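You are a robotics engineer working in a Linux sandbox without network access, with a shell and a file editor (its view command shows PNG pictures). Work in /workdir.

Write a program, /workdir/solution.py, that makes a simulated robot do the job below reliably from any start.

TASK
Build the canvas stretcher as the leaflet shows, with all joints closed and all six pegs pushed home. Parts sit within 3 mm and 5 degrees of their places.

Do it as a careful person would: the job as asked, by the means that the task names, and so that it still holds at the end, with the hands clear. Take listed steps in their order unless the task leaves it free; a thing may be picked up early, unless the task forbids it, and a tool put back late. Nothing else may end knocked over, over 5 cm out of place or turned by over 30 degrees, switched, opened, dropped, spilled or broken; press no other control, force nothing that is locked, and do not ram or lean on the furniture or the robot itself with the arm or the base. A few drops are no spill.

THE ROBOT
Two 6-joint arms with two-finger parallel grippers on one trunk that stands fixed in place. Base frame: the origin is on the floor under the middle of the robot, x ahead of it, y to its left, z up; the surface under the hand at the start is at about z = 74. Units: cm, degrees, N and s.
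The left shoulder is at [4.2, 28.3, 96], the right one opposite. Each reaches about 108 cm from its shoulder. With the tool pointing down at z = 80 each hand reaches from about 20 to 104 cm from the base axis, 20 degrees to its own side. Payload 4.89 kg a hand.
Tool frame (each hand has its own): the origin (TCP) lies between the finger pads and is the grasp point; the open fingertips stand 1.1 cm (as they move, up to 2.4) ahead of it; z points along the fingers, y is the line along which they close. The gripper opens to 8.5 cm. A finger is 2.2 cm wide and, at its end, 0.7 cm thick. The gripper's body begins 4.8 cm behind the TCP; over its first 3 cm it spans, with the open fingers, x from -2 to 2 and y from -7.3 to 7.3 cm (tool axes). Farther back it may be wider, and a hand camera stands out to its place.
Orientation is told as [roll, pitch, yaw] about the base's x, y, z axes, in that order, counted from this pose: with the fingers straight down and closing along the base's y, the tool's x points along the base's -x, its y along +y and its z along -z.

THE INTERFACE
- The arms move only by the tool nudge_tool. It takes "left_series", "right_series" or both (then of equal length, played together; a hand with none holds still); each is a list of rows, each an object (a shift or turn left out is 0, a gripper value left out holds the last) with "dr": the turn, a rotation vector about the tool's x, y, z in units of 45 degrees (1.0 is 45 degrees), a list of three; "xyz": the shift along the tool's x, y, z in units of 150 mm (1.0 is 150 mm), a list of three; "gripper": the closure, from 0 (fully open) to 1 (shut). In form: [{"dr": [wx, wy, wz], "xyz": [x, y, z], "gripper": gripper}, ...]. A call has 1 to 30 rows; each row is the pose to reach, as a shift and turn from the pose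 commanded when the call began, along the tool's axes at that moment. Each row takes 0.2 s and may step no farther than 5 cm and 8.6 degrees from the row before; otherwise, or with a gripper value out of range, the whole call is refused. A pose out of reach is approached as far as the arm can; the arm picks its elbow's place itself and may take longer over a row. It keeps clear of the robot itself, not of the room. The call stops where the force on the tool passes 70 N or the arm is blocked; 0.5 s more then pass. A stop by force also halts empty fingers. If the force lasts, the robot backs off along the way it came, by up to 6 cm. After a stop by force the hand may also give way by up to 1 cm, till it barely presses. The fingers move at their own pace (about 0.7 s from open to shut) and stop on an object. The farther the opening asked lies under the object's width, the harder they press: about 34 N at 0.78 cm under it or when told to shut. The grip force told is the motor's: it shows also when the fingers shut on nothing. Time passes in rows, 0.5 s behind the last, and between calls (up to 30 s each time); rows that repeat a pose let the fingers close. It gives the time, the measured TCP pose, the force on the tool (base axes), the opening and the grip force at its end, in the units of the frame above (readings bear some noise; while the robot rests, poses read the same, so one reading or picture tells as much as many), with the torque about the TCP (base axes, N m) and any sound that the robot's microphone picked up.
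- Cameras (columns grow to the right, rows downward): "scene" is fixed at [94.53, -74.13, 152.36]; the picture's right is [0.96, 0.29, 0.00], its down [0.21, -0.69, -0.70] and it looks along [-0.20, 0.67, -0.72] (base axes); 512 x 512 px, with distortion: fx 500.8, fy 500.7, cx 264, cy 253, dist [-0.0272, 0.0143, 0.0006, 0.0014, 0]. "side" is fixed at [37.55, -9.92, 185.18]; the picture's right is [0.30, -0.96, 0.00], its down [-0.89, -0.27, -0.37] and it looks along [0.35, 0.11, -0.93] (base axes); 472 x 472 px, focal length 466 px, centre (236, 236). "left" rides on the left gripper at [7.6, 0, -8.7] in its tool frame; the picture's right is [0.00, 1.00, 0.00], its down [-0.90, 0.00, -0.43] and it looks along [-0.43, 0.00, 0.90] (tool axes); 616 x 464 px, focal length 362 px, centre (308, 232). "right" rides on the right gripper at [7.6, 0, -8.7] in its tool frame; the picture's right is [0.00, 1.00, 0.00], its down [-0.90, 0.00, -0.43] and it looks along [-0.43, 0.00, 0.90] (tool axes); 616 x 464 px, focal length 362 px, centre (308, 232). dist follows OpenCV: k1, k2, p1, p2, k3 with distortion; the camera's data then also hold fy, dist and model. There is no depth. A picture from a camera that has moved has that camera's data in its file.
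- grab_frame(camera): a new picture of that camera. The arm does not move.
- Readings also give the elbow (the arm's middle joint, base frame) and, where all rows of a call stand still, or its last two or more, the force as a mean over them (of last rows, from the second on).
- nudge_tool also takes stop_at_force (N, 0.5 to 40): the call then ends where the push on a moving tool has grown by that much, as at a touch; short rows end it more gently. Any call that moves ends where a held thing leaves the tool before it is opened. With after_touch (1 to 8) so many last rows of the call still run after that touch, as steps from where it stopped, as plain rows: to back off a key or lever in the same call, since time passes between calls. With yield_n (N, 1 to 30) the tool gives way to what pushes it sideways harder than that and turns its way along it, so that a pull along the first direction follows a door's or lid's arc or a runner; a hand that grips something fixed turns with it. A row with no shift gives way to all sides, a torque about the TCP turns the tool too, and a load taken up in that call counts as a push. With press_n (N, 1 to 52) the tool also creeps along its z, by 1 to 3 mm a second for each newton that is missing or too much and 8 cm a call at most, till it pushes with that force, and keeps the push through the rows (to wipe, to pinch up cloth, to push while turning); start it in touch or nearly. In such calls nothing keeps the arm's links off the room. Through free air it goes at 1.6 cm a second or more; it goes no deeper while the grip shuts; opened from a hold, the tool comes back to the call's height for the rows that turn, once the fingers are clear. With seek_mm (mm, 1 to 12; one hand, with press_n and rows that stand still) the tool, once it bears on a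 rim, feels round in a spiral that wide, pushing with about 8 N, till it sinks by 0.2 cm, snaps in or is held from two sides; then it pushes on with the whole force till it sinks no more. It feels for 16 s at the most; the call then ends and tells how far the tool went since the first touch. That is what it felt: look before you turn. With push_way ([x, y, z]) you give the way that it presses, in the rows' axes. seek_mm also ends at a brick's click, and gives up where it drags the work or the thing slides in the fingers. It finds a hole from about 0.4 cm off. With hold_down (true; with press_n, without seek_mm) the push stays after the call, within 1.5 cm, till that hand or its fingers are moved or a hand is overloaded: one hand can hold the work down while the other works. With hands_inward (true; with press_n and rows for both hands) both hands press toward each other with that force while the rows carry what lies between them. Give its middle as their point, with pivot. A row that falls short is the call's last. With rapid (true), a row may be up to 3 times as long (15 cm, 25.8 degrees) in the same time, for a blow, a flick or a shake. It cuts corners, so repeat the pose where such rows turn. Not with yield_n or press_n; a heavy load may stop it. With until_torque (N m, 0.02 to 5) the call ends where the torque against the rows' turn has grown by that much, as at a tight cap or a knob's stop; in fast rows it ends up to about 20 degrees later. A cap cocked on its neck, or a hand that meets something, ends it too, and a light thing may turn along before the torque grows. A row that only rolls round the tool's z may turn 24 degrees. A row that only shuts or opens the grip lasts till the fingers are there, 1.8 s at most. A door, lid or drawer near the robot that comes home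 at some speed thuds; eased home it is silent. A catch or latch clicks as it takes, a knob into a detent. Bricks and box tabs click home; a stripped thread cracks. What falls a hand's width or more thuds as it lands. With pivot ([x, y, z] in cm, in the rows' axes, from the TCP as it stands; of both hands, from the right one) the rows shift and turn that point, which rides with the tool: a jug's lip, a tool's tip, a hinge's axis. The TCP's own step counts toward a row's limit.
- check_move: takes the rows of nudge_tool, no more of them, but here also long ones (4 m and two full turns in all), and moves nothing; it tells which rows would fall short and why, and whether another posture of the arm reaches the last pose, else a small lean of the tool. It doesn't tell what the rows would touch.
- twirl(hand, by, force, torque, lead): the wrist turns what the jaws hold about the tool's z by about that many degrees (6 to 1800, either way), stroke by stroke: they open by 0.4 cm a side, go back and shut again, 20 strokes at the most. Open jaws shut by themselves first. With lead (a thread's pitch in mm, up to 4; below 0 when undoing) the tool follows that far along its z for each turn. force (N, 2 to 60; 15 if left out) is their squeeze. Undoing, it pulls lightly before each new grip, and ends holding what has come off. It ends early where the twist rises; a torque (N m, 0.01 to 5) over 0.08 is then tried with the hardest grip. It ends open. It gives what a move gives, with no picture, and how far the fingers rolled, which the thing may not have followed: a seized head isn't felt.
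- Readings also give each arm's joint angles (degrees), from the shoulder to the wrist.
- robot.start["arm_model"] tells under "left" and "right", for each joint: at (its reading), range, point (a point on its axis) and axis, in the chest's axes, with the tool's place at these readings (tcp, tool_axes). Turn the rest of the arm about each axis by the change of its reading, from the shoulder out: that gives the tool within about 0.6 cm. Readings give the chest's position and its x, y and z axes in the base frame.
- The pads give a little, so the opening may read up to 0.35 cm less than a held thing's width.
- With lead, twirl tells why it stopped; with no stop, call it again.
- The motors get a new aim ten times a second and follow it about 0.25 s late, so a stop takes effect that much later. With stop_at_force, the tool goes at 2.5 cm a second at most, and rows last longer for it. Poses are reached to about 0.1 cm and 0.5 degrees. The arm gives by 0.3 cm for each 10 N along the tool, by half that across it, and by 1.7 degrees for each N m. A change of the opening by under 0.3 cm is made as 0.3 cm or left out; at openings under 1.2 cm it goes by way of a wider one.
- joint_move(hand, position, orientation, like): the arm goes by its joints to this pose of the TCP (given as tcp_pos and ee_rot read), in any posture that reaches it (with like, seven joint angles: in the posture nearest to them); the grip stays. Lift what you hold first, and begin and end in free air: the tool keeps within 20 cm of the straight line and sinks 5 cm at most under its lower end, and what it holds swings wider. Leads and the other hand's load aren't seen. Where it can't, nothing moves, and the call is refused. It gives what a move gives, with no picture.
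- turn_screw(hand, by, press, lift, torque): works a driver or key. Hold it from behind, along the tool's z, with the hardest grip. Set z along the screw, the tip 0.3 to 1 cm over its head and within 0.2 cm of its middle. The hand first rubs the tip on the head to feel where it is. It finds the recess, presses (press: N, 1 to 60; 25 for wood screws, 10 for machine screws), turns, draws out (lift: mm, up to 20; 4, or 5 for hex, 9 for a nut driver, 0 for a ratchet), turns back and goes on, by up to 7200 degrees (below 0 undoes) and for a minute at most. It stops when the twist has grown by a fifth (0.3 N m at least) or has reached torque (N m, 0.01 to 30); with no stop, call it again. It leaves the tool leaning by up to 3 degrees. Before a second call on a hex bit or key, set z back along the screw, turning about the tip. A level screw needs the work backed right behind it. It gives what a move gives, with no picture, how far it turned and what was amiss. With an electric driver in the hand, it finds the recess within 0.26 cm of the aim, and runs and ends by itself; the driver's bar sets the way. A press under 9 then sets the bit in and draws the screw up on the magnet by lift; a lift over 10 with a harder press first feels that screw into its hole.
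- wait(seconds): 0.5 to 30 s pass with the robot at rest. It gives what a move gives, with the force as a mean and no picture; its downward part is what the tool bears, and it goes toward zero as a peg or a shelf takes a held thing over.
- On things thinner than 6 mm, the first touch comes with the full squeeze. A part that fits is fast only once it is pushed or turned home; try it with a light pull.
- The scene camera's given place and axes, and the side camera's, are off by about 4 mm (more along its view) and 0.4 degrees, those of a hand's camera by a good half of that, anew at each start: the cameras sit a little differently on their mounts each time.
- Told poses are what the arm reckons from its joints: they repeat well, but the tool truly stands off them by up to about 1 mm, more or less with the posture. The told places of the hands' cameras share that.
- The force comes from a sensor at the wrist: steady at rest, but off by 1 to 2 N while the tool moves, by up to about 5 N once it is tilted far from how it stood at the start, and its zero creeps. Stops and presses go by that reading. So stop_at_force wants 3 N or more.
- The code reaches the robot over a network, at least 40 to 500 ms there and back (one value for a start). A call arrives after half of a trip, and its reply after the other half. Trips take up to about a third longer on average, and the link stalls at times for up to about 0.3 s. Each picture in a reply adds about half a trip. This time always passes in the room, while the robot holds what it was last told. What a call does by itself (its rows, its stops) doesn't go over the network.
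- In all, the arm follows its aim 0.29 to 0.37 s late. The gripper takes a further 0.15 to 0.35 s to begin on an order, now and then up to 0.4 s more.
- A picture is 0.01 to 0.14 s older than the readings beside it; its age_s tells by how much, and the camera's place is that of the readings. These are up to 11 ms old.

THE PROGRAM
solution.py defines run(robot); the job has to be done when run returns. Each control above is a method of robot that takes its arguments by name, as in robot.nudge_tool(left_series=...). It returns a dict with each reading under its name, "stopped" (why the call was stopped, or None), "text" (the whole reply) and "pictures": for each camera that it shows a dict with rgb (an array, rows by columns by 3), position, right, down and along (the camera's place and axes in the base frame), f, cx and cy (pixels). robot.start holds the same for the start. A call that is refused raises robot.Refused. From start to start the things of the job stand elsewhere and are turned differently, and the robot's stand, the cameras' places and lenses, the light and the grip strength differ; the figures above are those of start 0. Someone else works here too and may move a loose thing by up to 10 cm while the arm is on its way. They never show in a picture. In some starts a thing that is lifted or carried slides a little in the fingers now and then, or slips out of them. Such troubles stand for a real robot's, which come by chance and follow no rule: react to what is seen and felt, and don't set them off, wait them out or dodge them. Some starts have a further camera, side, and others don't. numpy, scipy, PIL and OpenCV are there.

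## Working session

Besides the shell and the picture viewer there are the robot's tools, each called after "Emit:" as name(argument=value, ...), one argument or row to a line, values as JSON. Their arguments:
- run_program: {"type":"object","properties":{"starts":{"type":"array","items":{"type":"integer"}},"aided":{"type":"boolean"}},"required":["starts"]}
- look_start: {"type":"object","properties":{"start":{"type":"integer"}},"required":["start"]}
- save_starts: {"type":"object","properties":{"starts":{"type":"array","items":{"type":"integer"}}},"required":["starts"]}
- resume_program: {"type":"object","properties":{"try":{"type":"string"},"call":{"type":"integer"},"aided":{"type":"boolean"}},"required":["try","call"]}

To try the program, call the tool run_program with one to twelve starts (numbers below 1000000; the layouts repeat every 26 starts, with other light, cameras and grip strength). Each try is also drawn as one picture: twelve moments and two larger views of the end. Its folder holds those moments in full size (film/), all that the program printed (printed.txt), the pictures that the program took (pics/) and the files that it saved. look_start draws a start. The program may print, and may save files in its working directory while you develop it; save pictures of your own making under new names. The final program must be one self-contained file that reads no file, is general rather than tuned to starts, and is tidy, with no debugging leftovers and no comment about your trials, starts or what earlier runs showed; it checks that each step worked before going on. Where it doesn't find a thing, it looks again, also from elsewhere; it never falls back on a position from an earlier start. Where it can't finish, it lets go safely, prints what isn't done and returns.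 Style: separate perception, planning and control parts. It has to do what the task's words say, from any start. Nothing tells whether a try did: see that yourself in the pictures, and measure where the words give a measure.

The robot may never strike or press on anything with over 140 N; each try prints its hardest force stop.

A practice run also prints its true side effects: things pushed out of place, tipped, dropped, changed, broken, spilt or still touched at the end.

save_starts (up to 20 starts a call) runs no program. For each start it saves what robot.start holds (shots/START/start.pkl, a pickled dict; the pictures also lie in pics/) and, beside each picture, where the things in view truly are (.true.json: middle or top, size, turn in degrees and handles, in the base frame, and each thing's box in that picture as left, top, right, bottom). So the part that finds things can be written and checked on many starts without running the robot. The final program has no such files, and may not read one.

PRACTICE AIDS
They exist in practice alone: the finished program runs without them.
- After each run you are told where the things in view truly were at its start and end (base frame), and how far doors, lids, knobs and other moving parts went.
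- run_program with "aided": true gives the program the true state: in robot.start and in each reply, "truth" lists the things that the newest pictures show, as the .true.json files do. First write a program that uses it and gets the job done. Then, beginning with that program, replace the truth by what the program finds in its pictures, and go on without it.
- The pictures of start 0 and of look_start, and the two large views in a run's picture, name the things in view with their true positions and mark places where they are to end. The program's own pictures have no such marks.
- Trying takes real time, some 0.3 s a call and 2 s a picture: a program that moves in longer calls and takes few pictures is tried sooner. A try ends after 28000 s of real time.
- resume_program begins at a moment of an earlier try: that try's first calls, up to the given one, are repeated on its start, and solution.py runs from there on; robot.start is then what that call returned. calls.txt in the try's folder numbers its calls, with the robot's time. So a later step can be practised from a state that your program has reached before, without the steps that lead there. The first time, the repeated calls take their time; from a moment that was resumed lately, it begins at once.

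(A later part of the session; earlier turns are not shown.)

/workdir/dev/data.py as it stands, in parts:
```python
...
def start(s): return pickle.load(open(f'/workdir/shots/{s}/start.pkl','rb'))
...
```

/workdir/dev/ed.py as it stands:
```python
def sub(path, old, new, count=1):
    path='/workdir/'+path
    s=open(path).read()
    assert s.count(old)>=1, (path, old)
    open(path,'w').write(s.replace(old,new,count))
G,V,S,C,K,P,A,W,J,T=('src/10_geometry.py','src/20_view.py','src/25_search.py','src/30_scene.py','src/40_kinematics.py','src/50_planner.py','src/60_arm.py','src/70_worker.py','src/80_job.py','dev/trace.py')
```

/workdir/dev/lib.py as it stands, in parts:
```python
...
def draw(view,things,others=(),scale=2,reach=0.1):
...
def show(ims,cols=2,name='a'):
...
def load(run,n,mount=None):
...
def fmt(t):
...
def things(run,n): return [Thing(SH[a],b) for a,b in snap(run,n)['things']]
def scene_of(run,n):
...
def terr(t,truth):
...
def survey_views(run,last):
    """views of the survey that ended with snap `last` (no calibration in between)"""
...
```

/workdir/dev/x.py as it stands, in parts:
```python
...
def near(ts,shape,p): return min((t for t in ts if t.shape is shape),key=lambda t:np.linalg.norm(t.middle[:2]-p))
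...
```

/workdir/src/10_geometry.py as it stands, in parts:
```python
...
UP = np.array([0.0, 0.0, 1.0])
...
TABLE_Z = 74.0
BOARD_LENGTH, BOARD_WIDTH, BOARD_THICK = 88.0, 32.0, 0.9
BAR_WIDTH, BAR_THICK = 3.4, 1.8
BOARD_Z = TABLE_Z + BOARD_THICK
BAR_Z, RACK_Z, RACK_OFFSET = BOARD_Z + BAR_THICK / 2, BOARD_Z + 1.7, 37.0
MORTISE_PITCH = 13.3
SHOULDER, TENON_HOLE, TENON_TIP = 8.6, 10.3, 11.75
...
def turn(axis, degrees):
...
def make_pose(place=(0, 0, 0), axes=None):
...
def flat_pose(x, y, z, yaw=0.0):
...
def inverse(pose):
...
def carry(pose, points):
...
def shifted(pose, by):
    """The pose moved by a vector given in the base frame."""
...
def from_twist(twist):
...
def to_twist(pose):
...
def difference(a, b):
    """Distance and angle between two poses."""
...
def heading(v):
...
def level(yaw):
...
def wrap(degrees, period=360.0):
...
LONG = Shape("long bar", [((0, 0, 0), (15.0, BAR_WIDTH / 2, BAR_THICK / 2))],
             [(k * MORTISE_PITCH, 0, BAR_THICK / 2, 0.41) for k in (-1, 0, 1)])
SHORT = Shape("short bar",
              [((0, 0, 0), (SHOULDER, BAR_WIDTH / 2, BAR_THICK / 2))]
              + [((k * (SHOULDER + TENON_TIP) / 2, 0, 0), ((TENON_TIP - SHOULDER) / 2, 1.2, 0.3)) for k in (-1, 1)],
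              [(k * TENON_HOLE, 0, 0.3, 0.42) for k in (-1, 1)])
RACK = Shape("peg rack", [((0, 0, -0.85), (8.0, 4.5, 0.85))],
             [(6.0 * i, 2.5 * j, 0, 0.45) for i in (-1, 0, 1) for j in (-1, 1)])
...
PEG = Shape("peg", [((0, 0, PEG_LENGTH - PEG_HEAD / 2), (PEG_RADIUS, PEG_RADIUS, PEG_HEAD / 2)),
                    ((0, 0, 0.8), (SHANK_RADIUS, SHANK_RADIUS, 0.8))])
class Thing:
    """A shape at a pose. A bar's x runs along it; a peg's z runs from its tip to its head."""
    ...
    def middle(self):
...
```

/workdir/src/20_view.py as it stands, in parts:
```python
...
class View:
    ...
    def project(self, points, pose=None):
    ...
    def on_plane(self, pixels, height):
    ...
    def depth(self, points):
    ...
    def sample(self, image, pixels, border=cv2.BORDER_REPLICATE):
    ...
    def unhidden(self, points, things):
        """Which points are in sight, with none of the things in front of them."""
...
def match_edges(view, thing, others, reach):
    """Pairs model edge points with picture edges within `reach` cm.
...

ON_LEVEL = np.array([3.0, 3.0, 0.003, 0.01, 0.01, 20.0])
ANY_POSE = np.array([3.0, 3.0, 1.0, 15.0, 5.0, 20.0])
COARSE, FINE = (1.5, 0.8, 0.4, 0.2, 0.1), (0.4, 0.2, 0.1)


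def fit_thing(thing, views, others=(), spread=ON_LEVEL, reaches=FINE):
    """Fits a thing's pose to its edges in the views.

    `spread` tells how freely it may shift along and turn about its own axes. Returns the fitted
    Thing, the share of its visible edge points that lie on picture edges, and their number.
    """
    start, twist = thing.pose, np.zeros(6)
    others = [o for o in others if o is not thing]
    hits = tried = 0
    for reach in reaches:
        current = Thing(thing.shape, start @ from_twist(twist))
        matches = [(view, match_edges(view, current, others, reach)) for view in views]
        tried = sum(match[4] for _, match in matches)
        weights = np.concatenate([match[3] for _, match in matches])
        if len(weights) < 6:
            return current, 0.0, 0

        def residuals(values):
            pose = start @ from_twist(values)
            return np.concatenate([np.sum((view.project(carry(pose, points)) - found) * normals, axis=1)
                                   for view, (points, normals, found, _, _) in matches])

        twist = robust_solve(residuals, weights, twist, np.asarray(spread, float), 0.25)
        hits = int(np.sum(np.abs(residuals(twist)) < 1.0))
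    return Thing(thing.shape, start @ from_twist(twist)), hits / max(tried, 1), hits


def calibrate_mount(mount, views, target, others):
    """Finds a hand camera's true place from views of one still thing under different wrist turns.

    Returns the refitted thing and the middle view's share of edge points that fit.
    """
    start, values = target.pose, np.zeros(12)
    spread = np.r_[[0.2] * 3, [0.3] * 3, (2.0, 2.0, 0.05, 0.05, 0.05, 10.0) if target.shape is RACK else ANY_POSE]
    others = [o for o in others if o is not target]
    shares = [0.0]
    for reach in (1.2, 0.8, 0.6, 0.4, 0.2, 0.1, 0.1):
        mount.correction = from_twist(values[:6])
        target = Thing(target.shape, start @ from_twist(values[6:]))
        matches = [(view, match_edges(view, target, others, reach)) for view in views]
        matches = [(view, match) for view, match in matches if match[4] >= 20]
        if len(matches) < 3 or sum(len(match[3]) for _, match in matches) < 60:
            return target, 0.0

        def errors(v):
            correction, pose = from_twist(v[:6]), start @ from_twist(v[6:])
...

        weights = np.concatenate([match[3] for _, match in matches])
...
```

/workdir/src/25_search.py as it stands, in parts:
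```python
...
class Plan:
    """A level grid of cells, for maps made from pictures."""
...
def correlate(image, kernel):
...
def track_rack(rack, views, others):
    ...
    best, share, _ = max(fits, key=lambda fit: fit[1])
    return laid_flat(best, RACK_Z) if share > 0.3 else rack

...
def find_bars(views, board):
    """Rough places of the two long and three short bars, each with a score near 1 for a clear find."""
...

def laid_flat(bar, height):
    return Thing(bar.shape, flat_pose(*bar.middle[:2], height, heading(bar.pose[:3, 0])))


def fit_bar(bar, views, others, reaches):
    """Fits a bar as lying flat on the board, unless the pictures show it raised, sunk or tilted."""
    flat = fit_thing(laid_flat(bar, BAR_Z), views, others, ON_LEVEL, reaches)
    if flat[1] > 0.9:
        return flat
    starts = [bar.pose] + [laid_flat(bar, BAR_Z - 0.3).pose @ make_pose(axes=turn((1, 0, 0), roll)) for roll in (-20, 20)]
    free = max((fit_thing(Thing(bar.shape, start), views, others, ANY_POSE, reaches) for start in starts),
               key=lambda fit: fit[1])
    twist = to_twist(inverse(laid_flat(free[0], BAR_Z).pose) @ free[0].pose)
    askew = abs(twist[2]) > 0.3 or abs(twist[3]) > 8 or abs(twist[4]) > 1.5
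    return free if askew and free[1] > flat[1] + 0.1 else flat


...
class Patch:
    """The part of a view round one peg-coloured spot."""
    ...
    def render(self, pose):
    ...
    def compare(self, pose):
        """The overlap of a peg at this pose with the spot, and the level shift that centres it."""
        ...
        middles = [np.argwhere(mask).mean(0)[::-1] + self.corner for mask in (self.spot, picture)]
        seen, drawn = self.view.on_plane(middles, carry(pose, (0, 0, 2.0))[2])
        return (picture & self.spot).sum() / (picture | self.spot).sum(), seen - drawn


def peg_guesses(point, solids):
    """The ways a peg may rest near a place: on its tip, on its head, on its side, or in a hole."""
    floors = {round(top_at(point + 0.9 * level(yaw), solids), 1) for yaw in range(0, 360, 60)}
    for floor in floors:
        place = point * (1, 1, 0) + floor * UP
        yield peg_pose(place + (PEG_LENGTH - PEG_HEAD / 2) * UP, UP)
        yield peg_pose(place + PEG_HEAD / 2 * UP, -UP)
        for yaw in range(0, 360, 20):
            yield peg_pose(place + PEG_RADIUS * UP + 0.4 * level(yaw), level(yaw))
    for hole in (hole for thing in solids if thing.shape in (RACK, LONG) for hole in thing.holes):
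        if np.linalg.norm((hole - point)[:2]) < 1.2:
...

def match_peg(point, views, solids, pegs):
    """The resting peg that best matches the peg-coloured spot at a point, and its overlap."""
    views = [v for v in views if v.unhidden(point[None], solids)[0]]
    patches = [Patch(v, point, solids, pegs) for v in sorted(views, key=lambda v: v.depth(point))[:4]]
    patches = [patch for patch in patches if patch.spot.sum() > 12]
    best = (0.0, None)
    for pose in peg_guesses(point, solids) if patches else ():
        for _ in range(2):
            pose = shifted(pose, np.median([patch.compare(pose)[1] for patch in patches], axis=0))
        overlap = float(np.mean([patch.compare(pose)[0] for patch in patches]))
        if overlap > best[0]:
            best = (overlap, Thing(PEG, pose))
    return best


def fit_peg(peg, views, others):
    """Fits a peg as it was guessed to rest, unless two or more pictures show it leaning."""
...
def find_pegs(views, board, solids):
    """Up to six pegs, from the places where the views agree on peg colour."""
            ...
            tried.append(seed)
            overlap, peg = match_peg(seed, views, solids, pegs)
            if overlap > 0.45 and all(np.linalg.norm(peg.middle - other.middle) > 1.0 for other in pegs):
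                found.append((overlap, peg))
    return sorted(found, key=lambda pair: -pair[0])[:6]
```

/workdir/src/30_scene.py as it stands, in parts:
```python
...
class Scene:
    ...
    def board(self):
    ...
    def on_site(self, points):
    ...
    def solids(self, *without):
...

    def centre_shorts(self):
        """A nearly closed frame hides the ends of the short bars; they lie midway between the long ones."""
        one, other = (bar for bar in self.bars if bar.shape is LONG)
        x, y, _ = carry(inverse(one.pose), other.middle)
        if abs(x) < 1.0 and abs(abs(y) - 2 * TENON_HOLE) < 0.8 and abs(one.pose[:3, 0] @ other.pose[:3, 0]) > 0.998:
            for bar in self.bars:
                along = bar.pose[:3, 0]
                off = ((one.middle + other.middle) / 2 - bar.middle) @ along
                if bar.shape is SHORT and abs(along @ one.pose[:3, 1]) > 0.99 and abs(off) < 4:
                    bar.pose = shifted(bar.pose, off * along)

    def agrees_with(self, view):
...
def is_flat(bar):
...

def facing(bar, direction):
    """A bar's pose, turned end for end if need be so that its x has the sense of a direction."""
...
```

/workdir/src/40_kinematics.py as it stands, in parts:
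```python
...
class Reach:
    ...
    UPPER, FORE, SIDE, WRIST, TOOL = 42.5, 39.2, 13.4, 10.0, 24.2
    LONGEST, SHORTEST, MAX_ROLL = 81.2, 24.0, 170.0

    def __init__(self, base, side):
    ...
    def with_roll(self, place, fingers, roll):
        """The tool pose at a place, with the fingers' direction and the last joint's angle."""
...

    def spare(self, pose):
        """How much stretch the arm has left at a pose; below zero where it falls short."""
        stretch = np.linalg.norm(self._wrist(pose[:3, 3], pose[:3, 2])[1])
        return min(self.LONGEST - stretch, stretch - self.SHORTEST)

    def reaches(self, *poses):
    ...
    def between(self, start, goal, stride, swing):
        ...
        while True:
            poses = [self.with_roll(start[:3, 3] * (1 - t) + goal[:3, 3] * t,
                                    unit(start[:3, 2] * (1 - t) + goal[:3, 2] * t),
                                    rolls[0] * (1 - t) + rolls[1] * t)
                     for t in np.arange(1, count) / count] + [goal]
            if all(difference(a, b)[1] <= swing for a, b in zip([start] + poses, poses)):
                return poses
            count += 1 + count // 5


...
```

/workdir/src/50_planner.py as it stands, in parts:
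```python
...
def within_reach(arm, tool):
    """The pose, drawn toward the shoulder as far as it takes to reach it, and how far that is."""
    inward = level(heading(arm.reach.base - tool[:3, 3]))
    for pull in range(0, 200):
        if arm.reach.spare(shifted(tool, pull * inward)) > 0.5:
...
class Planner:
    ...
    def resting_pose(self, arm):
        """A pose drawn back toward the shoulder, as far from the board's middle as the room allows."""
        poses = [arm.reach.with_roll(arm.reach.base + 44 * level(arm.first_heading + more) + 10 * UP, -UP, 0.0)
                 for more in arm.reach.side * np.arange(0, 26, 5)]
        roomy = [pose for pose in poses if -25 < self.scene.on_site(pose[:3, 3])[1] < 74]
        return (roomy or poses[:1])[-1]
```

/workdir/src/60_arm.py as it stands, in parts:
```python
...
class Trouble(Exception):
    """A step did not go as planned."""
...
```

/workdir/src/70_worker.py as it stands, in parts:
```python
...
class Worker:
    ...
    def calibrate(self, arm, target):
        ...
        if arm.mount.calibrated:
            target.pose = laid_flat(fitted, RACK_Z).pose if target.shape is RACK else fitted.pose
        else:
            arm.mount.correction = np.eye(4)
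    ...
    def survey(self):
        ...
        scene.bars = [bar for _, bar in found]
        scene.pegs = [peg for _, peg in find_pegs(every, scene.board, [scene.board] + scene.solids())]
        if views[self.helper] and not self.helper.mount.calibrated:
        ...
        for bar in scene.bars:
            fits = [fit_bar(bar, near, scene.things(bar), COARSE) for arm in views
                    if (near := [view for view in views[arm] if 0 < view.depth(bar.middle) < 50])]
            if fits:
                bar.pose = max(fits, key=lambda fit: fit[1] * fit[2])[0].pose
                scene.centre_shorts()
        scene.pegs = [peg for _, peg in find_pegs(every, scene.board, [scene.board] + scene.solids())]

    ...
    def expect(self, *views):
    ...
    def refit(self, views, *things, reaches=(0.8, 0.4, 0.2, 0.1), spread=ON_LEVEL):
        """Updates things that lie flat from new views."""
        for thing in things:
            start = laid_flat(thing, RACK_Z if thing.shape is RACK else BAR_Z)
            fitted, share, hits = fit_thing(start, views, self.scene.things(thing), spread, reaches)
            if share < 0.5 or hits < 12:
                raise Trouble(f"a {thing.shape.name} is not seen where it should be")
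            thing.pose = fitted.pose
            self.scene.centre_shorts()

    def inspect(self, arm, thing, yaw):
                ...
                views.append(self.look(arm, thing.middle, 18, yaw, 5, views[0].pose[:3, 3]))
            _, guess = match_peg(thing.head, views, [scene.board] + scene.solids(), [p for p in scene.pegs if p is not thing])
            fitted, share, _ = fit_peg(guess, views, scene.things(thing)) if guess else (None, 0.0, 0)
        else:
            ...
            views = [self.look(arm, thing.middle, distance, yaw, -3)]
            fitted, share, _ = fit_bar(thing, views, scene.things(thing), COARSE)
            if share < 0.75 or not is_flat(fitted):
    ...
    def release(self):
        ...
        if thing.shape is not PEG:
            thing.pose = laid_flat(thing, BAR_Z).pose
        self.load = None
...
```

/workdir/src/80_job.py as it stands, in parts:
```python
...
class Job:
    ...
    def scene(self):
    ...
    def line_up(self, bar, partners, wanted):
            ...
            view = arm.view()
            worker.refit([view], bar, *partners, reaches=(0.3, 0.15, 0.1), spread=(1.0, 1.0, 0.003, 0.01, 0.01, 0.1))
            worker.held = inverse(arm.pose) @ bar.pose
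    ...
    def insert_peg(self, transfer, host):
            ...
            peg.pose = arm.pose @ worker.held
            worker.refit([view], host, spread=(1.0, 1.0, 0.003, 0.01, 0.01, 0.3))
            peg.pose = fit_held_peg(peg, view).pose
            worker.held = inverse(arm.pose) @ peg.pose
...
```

```bash
cd /workdir/dev; cat > /tmp/e.py <<'E'
from ed import *
# ---- reach
sub(K,'''    LONGEST, SHORTEST, MAX_ROLL = 81.2, 24.0, 170.0
''','''    LONGEST, SHORTEST, NEAREST, MAX_ROLL = 81.2, 16.0, 28.5, 170.0
''')
sub(K,'''        return min(self.LONGEST - stretch, stretch - self.SHORTEST)
''','''        radius = min(self.radius(pose[:3, 3]), self.radius(pose[:3, 3] - self.TOOL * pose[:3, 2]))
        return min(self.LONGEST - stretch, stretch - self.SHORTEST, radius - self.NEAREST)
''')
sub(K,'''    def spare(self, pose):
        """How much stretch the arm has left at a pose; below zero where it falls short."""''','''    def radius(self, place):
        return np.hypot(*(place - self.base)[:2])

    def spare(self, pose):
        """How far a pose is inside the arm's reach; below zero where it is too far or too near."""''')
sub(K,'''            poses = [self.with_roll(start[:3, 3] * (1 - t) + goal[:3, 3] * t,
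''','''            poses = [self.with_roll(self._round_base(start[:3, 3] * (1 - t) + goal[:3, 3] * t),
''')
sub(K,'''            if all(difference(a, b)[1] <= swing for a, b in zip([start] + poses, poses)):
                return poses
            count += 1 + count // 5
''','''            steps = np.array([difference(a, b) for a, b in zip([start] + poses, poses)])
            if np.all(steps <= (stride + 0.1, swing)) or count > 500:
                return poses
            count += 1 + count // 5

    def _round_base(self, place):
        return place + max(0.0, self.NEAREST - 1 - self.radius(place)) * level(heading(place - self.base))
''')
sub(P,'''    """The pose, drawn toward the shoulder as far as it takes to reach it, and how far that is."""
    inward = level(heading(arm.reach.base - tool[:3, 3]))
    for pull in range(0, 200):''','''    """The pose, drawn into the arm's reach as far as it takes, and how far that is."""
    inward = level(heading(arm.reach.base - tool[:3, 3])) * np.sign(arm.reach.radius(tool[:3, 3]) - 50)
    for pull in range(0, 100):''')
sub(P,'''arm.reach.base + 44 * level(arm.first_heading + more) + 10 * UP''','''arm.reach.base + 31 * level(arm.first_heading + more) + 14 * UP''')
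sub(P,'''self.scene.on_site(pose[:3, 3])[1] < 74]''','''self.scene.on_site(pose[:3, 3])[1] < 78]''')

# ---- fits with riders
sub(V,'''def fit_thing(thing, views, others=(), spread=ON_LEVEL, reaches=FINE):
    """Fits a thing's pose to its edges in the views.
''','''def fit_thing(thing, views, others=(), spread=ON_LEVEL, reaches=FINE, riders=()):
    """Fits a thing's pose to its edges in the views, and to those of things that ride with it.
''')
sub(V,'''    others = [o for o in others if o is not thing]
    hits = tried = 0
    for reach in reaches:
        current = Thing(thing.shape, start @ from_twist(twist))
        matches = [(view, match_edges(view, current, others, reach)) for view in views]
        tried = sum(match[4] for _, match in matches)
        weights = np.concatenate([match[3] for _, match in matches])
        if len(weights) < 6:
            return current, 0.0, 0

        def residuals(values):
            pose = start @ from_twist(values)
            return np.concatenate([np.sum((view.project(carry(pose, points)) - found) * normals, axis=1)
                                   for view, (points, normals, found, _, _) in matches])
''','''    others = [o for o in others if o is not thing and o not in riders]
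    members = [(member.shape, inverse(start) @ member.pose) for member in (thing, *riders)]
    hits = tried = 0
    for reach in reaches:
        group = [Thing(shape, start @ from_twist(twist) @ place) for shape, place in members]
        matches = [(view, place, match_edges(view, member, others + [m for m in group if m is not member], reach))
                   for view in views for member, (_, place) in zip(group, members)]
        tried = sum(match[4] for _, _, match in matches)
        weights = np.concatenate([match[3] for _, _, match in matches])
        if len(weights) < 6:
            return group[0], 0.0, 0

        def residuals(values):
            pose = start @ from_twist(values)
            return np.concatenate([np.sum((view.project(carry(pose @ place, points)) - found) * normals, axis=1)
                                   for view, place, (points, normals, found, _, _) in matches])
''')
sub(V,'''ON_LEVEL = np.array([3.0, 3.0, 0.003, 0.01, 0.01, 20.0])
''','''ON_LEVEL = np.array([3.0, 3.0, 0.003, 0.01, 0.01, 20.0])
ONLY_ACROSS = np.array([0.003, 3.0, 0.003, 0.01, 0.01, 20.0])
ONLY_SHIFTED = np.array([1.0, 1.0, 0.003, 0.01, 0.01, 0.2])
''')
sub(V,'''    """Finds a hand camera's true place from views of one still thing under different wrist turns.''','''    """Finds a hand camera's true place from views of one thing that lies flat, under many wrist turns.''')
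sub(V,'''    spread = np.r_[[0.2] * 3, [0.3] * 3, (2.0, 2.0, 0.05, 0.05, 0.05, 10.0) if target.shape is RACK else ANY_POSE]
''','''    spread = np.r_[[0.2] * 3, [0.3] * 3, 2.0, 2.0, 0.05, 0.05, 0.05, 10.0]
''')
sub(S,'''def laid_flat(bar, height):
    return Thing(bar.shape, flat_pose(*bar.middle[:2], height, heading(bar.pose[:3, 0])))


def fit_bar(bar, views, others, reaches):
    """Fits a bar as lying flat on the board, unless the pictures show it raised, sunk or tilted."""
    flat = fit_thing(laid_flat(bar, BAR_Z), views, others, ON_LEVEL, reaches)
    if flat[1] > 0.9:
        return flat
    starts = [bar.pose] + [laid_flat(bar, BAR_Z - 0.3).pose @ make_pose(axes=turn((1, 0, 0), roll)) for roll in (-20, 20)]
    free = max((fit_thing(Thing(bar.shape, start), views, others, ANY_POSE, reaches) for start in starts),
               key=lambda fit: fit[1])
    twist = to_twist(inverse(laid_flat(free[0], BAR_Z).pose) @ free[0].pose)
    askew = abs(twist[2]) > 0.3 or abs(twist[3]) > 8 or abs(twist[4]) > 1.5
    return free if askew and free[1] > flat[1] + 0.1 else flat
''','''def laid_flat(thing):
    """The rack or a bar as it would lie flat on the board."""
    height = RACK_Z if thing.shape is RACK else BAR_Z
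    return Thing(thing.shape, flat_pose(*thing.middle[:2], height, heading(thing.pose[:3, 0])))


def fit_loose_bar(bar, views, others, board):
    """Fits a bar as lying flat, unless it is seen to lean over the board's edge or to lie on something."""
    flat = fit_thing(laid_flat(bar), views, others, ON_LEVEL, COARSE)
    x, y, _ = np.abs(carry(inverse(board.pose), flat[0].middle))
    at_edge = x > BOARD_WIDTH / 2 - 1.0 or y > BOARD_LENGTH / 2 - 1.0
    if flat[1] > (0.9 if at_edge else 0.75):
        return flat
    twists = ([(0, 0, -0.3, roll, 0, 0) for roll in (-20, 20)] + [(0, 0, -BOARD_THICK, 0, 0, 0)] if at_edge
              else [(0, 0, 1.0, 0, pitch, 0) for pitch in (-5, 5)] + [(0, 0, BAR_THICK, 0, 0, 0)])
    starts = [bar.pose] + [laid_flat(bar).pose @ from_twist(np.array(twist)) for twist in twists]
    fits = [fit_thing(Thing(bar.shape, start), views, others, ANY_POSE, COARSE) for start in starts]
    for fit in sorted(fits, key=lambda fit: -fit[1]):
        twist = to_twist(inverse(laid_flat(fit[0]).pose) @ fit[0].pose)
        askew = abs(twist[2]) > 0.3 or abs(twist[3]) > 8 or abs(twist[4]) > 1.5
        sunk = carry(fit[0].pose, bar.shape.corners)[:, 2].min() < (TABLE_Z if at_edge else BOARD_Z) - 0.5
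        if not sunk and fit[1] > flat[1] + (0.1 if at_edge else 0.2):
            return fit if askew else flat
    return flat
''')
sub(S,'''    return laid_flat(best, RACK_Z) if share > 0.3 else rack''','''    return laid_flat(best) if share > 0.3 else rack''')
sub(C,'''    def centre_shorts(self):
        """A nearly closed frame hides the ends of the short bars; they lie midway between the long ones."""
        one, other = (bar for bar in self.bars if bar.shape is LONG)
        x, y, _ = carry(inverse(one.pose), other.middle)
        if abs(x) < 1.0 and abs(abs(y) - 2 * TENON_HOLE) < 0.8 and abs(one.pose[:3, 0] @ other.pose[:3, 0]) > 0.998:
            for bar in self.bars:
                along = bar.pose[:3, 0]
                off = ((one.middle + other.middle) / 2 - bar.middle) @ along
                if bar.shape is SHORT and abs(along @ one.pose[:3, 1]) > 0.99 and abs(off) < 4:
                    bar.pose = shifted(bar.pose, off * along)
''','''    def shut_in(self):
        """The short bars of a nearly closed frame, whose ends cannot be seen."""
        one, other = (bar for bar in self.bars if bar.shape is LONG)
        x, y, _ = carry(inverse(one.pose), other.middle)
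        if abs(x) > 1.0 or abs(abs(y) - 2 * TENON_HOLE) > 0.8 or abs(one.pose[:3, 0] @ other.pose[:3, 0]) < 0.998:
            return []
        between = (one.middle + other.middle) / 2
        return [bar for bar in self.bars if bar.shape is SHORT and abs(bar.pose[:3, 0] @ one.pose[:3, 1]) > 0.99
                and abs((between - bar.middle) @ one.pose[:3, 1]) < 4 and np.linalg.norm(between - bar.middle) < 15]

    def place(self, thing, pose):
        """Notes a thing's pose. Short bars that are shut in lie midway between the long ones."""
        thing.pose = pose
        between = np.mean([bar.middle for bar in self.bars if bar.shape is LONG], axis=0)
        for bar in self.shut_in():
            along = bar.pose[:3, 0]
            bar.pose = shifted(bar.pose, ((between - bar.middle) @ along) * along)

    def is_joined(self, bar):
        return any(is_engaged(bar, other) or is_engaged(other, bar) for other in self.bars)

    def fit_flat(self, thing, views, reaches, spread=ON_LEVEL):
        spread = np.minimum(spread, ONLY_ACROSS) if thing in self.shut_in() else spread
        return fit_thing(laid_flat(thing), views, self.things(thing), spread, reaches)

    def fit_bar(self, bar, views):
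        flat = self.fit_flat(bar, views, COARSE) if self.is_joined(bar) else (None, 0.0, 0)
        return flat if flat[1] > 0.45 else fit_loose_bar(bar, views, self.things(bar), self.board)
''')
sub(C,'''def facing(bar, direction):''','''def is_engaged(short, long):
    """Whether one of a short bar's tenons is in a mortise of a long bar."""
    pose = inverse(long.pose) @ short.pose
    x, y, z = carry(pose, [(-TENON_TIP, 0, 0), (TENON_TIP, 0, 0)]).T
    inside = (np.abs(wrap(x, MORTISE_PITCH)) < 0.8) & (np.abs(x) < 15) & (np.abs(y) < 2.5) & (np.abs(z) < 0.5)
    inside &= y * np.sign(pose[1, 3]) < BAR_WIDTH / 2 - 0.2
    return short.shape is SHORT and long.shape is LONG and abs(pose[0, 0]) < 0.2 and bool(inside.any())


def facing(bar, direction):''')
sub(W,'''            target.pose = laid_flat(fitted, RACK_Z).pose if target.shape is RACK else fitted.pose
''','''            target.pose = laid_flat(fitted).pose
''')
sub(W,'''            fits = [fit_bar(bar, near, scene.things(bar), COARSE) for arm in views
                    if (near := [view for view in views[arm] if 0 < view.depth(bar.middle) < 50])]
            if fits:
                bar.pose = max(fits, key=lambda fit: fit[1] * fit[2])[0].pose
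                scene.centre_shorts()
''','''            fits = [scene.fit_bar(bar, near) for arm in views
                    if (near := [view for view in views[arm] if 0 < view.depth(bar.middle) < 50])]
            if fits:
                scene.place(bar, max(fits, key=lambda fit: fit[1] * fit[2])[0].pose)
''')
sub(W,'''            start = laid_flat(thing, RACK_Z if thing.shape is RACK else BAR_Z)
            fitted, share, hits = fit_thing(start, views, self.scene.things(thing), spread, reaches)
            if share < 0.5 or hits < 12:
                raise Trouble(f"a {thing.shape.name} is not seen where it should be")
            thing.pose = fitted.pose
            self.scene.centre_shorts()
''','''            fitted, share, hits = self.scene.fit_flat(thing, views, reaches, spread)
            if share < 0.5 or hits < 12:
                raise Trouble(f"a {thing.shape.name} is not seen where it should be")
            self.scene.place(thing, fitted.pose)

    def refit_together(self, view, thing, riders):
        """Updates things that are fixed to each other from a view that may show only some of them."""
        fitted, share, hits = fit_thing(thing, [view], self.scene.things(), ONLY_SHIFTED, (0.8, 0.4, 0.2, 0.1), riders)
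        if share < 0.5 or hits < 12:
            raise Trouble(f"a {thing.shape.name} is not seen where it should be")
        motion = fitted.pose @ inverse(thing.pose)
        for member in (thing, *riders):
            member.pose = motion @ member.pose
''')
sub(W,'''fitted, share, _ = fit_bar(thing, views, scene.things(thing), COARSE)''','''fitted, share, _ = scene.fit_bar(thing, views)''',2)
sub(W,'''        thing.pose = fitted.pose
        self.expect(views[-1])''','''        scene.place(thing, fitted.pose)
        self.expect(views[-1])''')
sub(W,'''laid_flat(thing, BAR_Z).pose''','''laid_flat(thing).pose''')
sub(J,'''            worker.refit([view], host, spread=(1.0, 1.0, 0.003, 0.01, 0.01, 0.3))
''','''            worker.refit_together(view, host, [] if host.shape is RACK else self.scene.solids(host, self.scene.rack))
''')
sub(J,'''spread=(1.0, 1.0, 0.003, 0.01, 0.01, 0.1))''','''spread=ONLY_SHIFTED * (1, 1, 1, 1, 1, 0.5))''')
E
python /tmp/e.py; cat > t9.py <<'E'
from lib import *
for run,last in (('014_start12',111),('014_start19',172),('014_start19',185),('014_start12',62)):
    V,truth=survey_views(run,last); sc=scene_of(run,last); every=V['right']+V['left']
    bars=[b for _,b in find_bars(every,sc.board)]; sc.bars=bars
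    for bar in bars:
        fits=[sc.fit_bar(bar,near) for h in V if (near:=[v for v in V[h] if 0<v.depth(bar.middle)<50])]
        f=max(fits,key=lambda f:f[1]*f[2]); sc.place(bar,f[0].pose)
        print(run[4:],last,bar.shape.name[:5],sc.is_joined(bar),is_flat(bar),f'{f[1]:.2f}/{f[2]}',terr(bar,truth))
run='014_start19'; v=load(run,162); T=things(run,162); host=min(T[1:3],key=lambda t:t.middle[1])
print(fmt(host)); f=fit_thing(host,[v],T,ONLY_SHIFTED,(0.8,.4,.2,.1),[t for t in T[1:6] if t is not host]); print(fmt(f[0]),f[1:])
E
python t9.py
```

```text
Traceback (most recent call last):
  File "/tmp/e.py", line 1, in <module>
    from ed import *
ModuleNotFoundError: No module named 'ed'
Traceback (most recent call last):
  File "/workdir/dev/t9.py", line 6, in <module>
    fits=[sc.fit_bar(bar,near) for h in V if (near:=[v for v in V[h] if 0<v.depth(bar.middle)<50])]
          ^^^^^^^^^^
AttributeError: 'Scene' object has no attribute 'fit_bar'
```

```bash
cd /workdir/dev; cp -r ../src /tmp/src_014; PYTHONPATH=. python /tmp/e.py && python t9.py
```

```text
start12 111 long  True True 0.96/423 err [0.03 0.06 0.  ] tilt 0
start12 111 long  True True 1.00/446 err [ 0.03 -0.04 -0.  ] tilt 0
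start12 111 short True True 1.00/256 err [0.05 0.01 0.  ] tilt 0
start12 111 short True True 1.00/138 err [ 0.02 -0.    0.  ] tilt 0
start12 111 short True True 0.97/113 err [-0.    0.02  0.  ] tilt 0
start19 172 long  True True 1.00/341 err [-0.02 -0.03 -0.  ] tilt 0
start19 172 long  True True 0.98/224 err [ 0.   -0.01 -0.  ] tilt 0
start19 172 short True True 0.99/194 err [ 0.02 -0.02  0.  ] tilt 0
start19 172 short True True 1.00/123 err [ 0.02 -0.06 -0.  ] tilt 0
start19 172 short True True 0.99/111 err [ 0.02  0.06 -0.  ] tilt 0
start19 185 long  True True 0.99/382 err [ 0.01 -0.    0.  ] tilt 0
start19 185 long  True True 0.73/294 err [-0.05  0.01 -0.  ] tilt 0
start19 185 short True True 1.00/131 err [ 0.03 -0.    0.  ] tilt 0
start19 185 short True True 1.00/135 err [-0.08 -0.05  0.  ] tilt 0
start19 185 short True True 1.00/101 err [-0.04 -0.03  0.  ] tilt 0
start12 62 long  False True 1.00/444 err [-0.01  0.04 -0.  ] tilt 0
start12 62 long  False True 1.00/411 err [-0.03  0.02 -0.  ] tilt 0
start12 62 short False True 0.98/303 err [-0.05  0.06 -0.  ] tilt 0
start12 62 short False True 1.00/240 err [ 0.03  0.01 -0.  ] tilt 0
start12 62 short False True 0.91/169 err [-0.02 -0.02 -0.  ] tilt 0
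[89.030 -31.799 75.800 yaw 0.13 pitch -0.00 roll 0.00]
[89.083 -31.887 75.800 yaw 0.21 pitch -0.00 roll 0.00] (0.8367346938775511, 41)
```

```bash
cd /workdir/dev; cat > /tmp/e.py <<'E'
from ed import *
sub(S,'''        seen, drawn = self.view.on_plane(middles, carry(pose, (0, 0, 2.0))[2])
        return (picture & self.spot).sum() / (picture | self.spot).sum(), seen - drawn
''','''        seen, drawn = self.view.on_plane(middles, carry(pose, (0, 0, 2.0))[2])
        return self.overlap(picture), seen - drawn

    def overlap(self, picture):
        return (picture & self.spot).sum() / max((picture | self.spot).sum(), 1)

    def cover(self, pose, shifts, taken):
        """For each level shift of a peg, how much of the spot it adds to `taken`, less what it gets wrong."""
        gain = np.where(taken | ~self.usable, 0.0, np.where(self.spot, 1.0, -1.5))
        middle = carry(pose, (0, 0, 2.0))
        offsets = self.view.project(middle + shifts) - self.view.project(middle)
        scores = correlate(gain, self.render(pose)) / self.spot.sum()
        return self.view.sample(scores, offsets + len(gain) // 2, cv2.BORDER_CONSTANT)
''')
sub(S,'''def match_peg(point, views, solids, pegs):
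    """The resting peg that best matches the peg-coloured spot at a point, and its overlap."""
    views = [v for v in views if v.unhidden(point[None], solids)[0]]
    patches = [Patch(v, point, solids, pegs) for v in sorted(views, key=lambda v: v.depth(point))[:4]]
    patches = [patch for patch in patches if patch.spot.sum() > 12]
    best = (0.0, None)
    for pose in peg_guesses(point, solids) if patches else ():
        for _ in range(2):
            pose = shifted(pose, np.median([patch.compare(pose)[1] for patch in patches], axis=0))
        overlap = float(np.mean([patch.compare(pose)[0] for patch in patches]))
        if overlap > best[0]:
            best = (overlap, Thing(PEG, pose))
    return best
''','''def match_pair(patches, guesses):
    """The two pegs that together best match a spot, and their overlap with it."""
    shifts = Plan(np.eye(4), (-2.4, 2.5), (-2.4, 2.5), 0.12).points.reshape(-1, 3)

    def ranked(taken):
        scores = [sum(patch.cover(pose, shifts, mask) for patch, mask in zip(patches, taken)) for pose in guesses]
        order = np.argsort([-score.max() for score in scores])
        return [shifted(guesses[i], shifts[np.argmax(scores[i])]) for i in order]

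    def beside(pose):
        others = ranked([patch.render(pose) for patch in patches])
        apart = (p for p in others if np.linalg.norm(Thing(PEG, p).head - Thing(PEG, pose).head) > 1.1)
        return next(apart, others[0])

    def overlap(pair):
        return float(np.mean([patch.overlap(patch.render(pair[0]) | patch.render(pair[1])) for patch in patches]))

    seconds = [beside(first) for first in ranked([np.zeros_like(patch.spot) for patch in patches])[:4]]
    pair = max(((beside(second), second) for second in seconds), key=overlap)
    return overlap(pair), [Thing(PEG, pose) for pose in pair]


def match_pegs(point, views, solids, pegs):
    """The resting peg, or two that touch, that best match the peg-coloured spot at a point, and the overlap."""
    views = [v for v in views if v.unhidden(point[None], solids)[0]]
    patches = [Patch(v, point, solids, pegs) for v in sorted(views, key=lambda v: v.depth(point))[:4]]
    patches = [patch for patch in patches if patch.spot.sum() > 12]
    guesses, best = list(peg_guesses(point, solids)), (0.0, [])
    for pose in guesses if patches else ():
        for _ in range(2):
            pose = shifted(pose, np.median([patch.compare(pose)[1] for patch in patches], axis=0))
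        overlap = float(np.mean([patch.compare(pose)[0] for patch in patches]))
        if overlap > best[0]:
            best = (overlap, [Thing(PEG, pose)])
    if 0 < best[0] < 0.65 and np.median([p.render(best[1][0].pose).sum() / p.spot.sum() for p in patches]) < 0.75:
        pair = match_pair(patches, guesses)
        best = pair if pair[0] > best[0] + 0.12 else best
    return best
''')
sub(S,'''            overlap, peg = match_peg(seed, views, solids, pegs)
            if overlap > 0.45 and all(np.linalg.norm(peg.middle - other.middle) > 1.0 for other in pegs):
                found.append((overlap, peg))
    return sorted(found, key=lambda pair: -pair[0])[:6]''','''            overlap, matched = match_pegs(seed, views, solids, pegs)
            found += [(overlap, peg) for peg in matched
                      if overlap > 0.45 and all(np.linalg.norm(peg.head - other.head) > 1.0 for other in pegs)]
    return [peg for _, peg in sorted(found, key=lambda pair: -pair[0])[:6]]''')
sub(W,'''[peg for _, peg in find_pegs(every, scene.board, [scene.board] + scene.solids())]''','''find_pegs(every, scene.board, [scene.board] + scene.solids())''',2)
sub(W,'''            _, guess = match_peg(thing.head, views, [scene.board] + scene.solids(), [p for p in scene.pegs if p is not thing])
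''','''            _, guesses = match_pegs(thing.head, views, [scene.board] + scene.solids(), [p for p in scene.pegs if p is not thing])
            guess = min(guesses, key=lambda peg: np.linalg.norm(peg.head - thing.head), default=None)
''')
E
PYTHONPATH=. python /tmp/e.py; cat > t10.py <<'E'
from lib import *
import time
run='014_start11'
for last in (42,63,75):
    V,truth=survey_views(run,last); sc=scene_of(run,last); every=V['right']+V['left']
    t0=time.time(); P=find_pegs(every,sc.board,[sc.board]+sc.solids()); print(last,round(time.time()-t0,1),'s')
    for p in P:
        if abs(p.middle[1]+29.5)<2 and p.middle[0]<76: print('  ',p.middle,p.pose[:3,2].round(2),terr(p,truth))
        if last==42: pass
    sc.pegs=P; print(len(P))
views=[load(run,52),load(run,53)]
for th in [p for p in P if abs(p.middle[1]+29.5)<2 and p.middle[0]<76]:
    q,g=match_pegs(th.head,views,[sc.board]+sc.solids(),[p for p in P if p is not th]); f=fit_peg(g[0],views,sc.things(th))
    print(round(q,2),len(g),f[0].middle,f[0].pose[:3,2].round(2),f[1:],terr(f[0],truth)); th.pose=f[0].pose
show([draw(v,P,sc.solids(),scale=3)[600:1000,700:1200] for v in views])
E
python t10.py
```

```text
42 3.1 s
   [ 73.624 -29.612  76.3  ] [ 0.  0. -1.] err [-0.08 -0.01  0.  ] tilt 180
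   [ 72.264 -29.266  75.6  ] [-0.5  -0.87  0.  ] err [-0.04  0.03  0.  ] tilt 90
6
63 2.7 s
   [ 73.641 -29.481  76.3  ] [ 0.  0. -1.] err [-0.06  0.12  0.  ] tilt 180
   [ 72.281 -29.254  75.6  ] [-0.5  -0.87  0.  ] err [-0.02  0.05  0.  ] tilt 90
6
75 2.8 s
   [ 72.351 -29.338  75.6  ] [-0.77 -0.64  0.  ] err [ 0.05 -0.04  0.  ] tilt 90
   [ 73.725 -29.595  76.3  ] [ 0.  0. -1.] err [0.02 0.   0.  ] tilt 180
6
0.85 1 [ 72.303 -29.263  75.6  ] [-0.6 -0.8  0. ] (0.8552631578947368, 65) err [0.   0.04 0.  ] tilt 90
0.93 1 [ 73.755 -29.555  76.383] [-0.01  0.02 -1.  ] (0.8, 52) err [0.05 0.05 0.08] tilt 180
```

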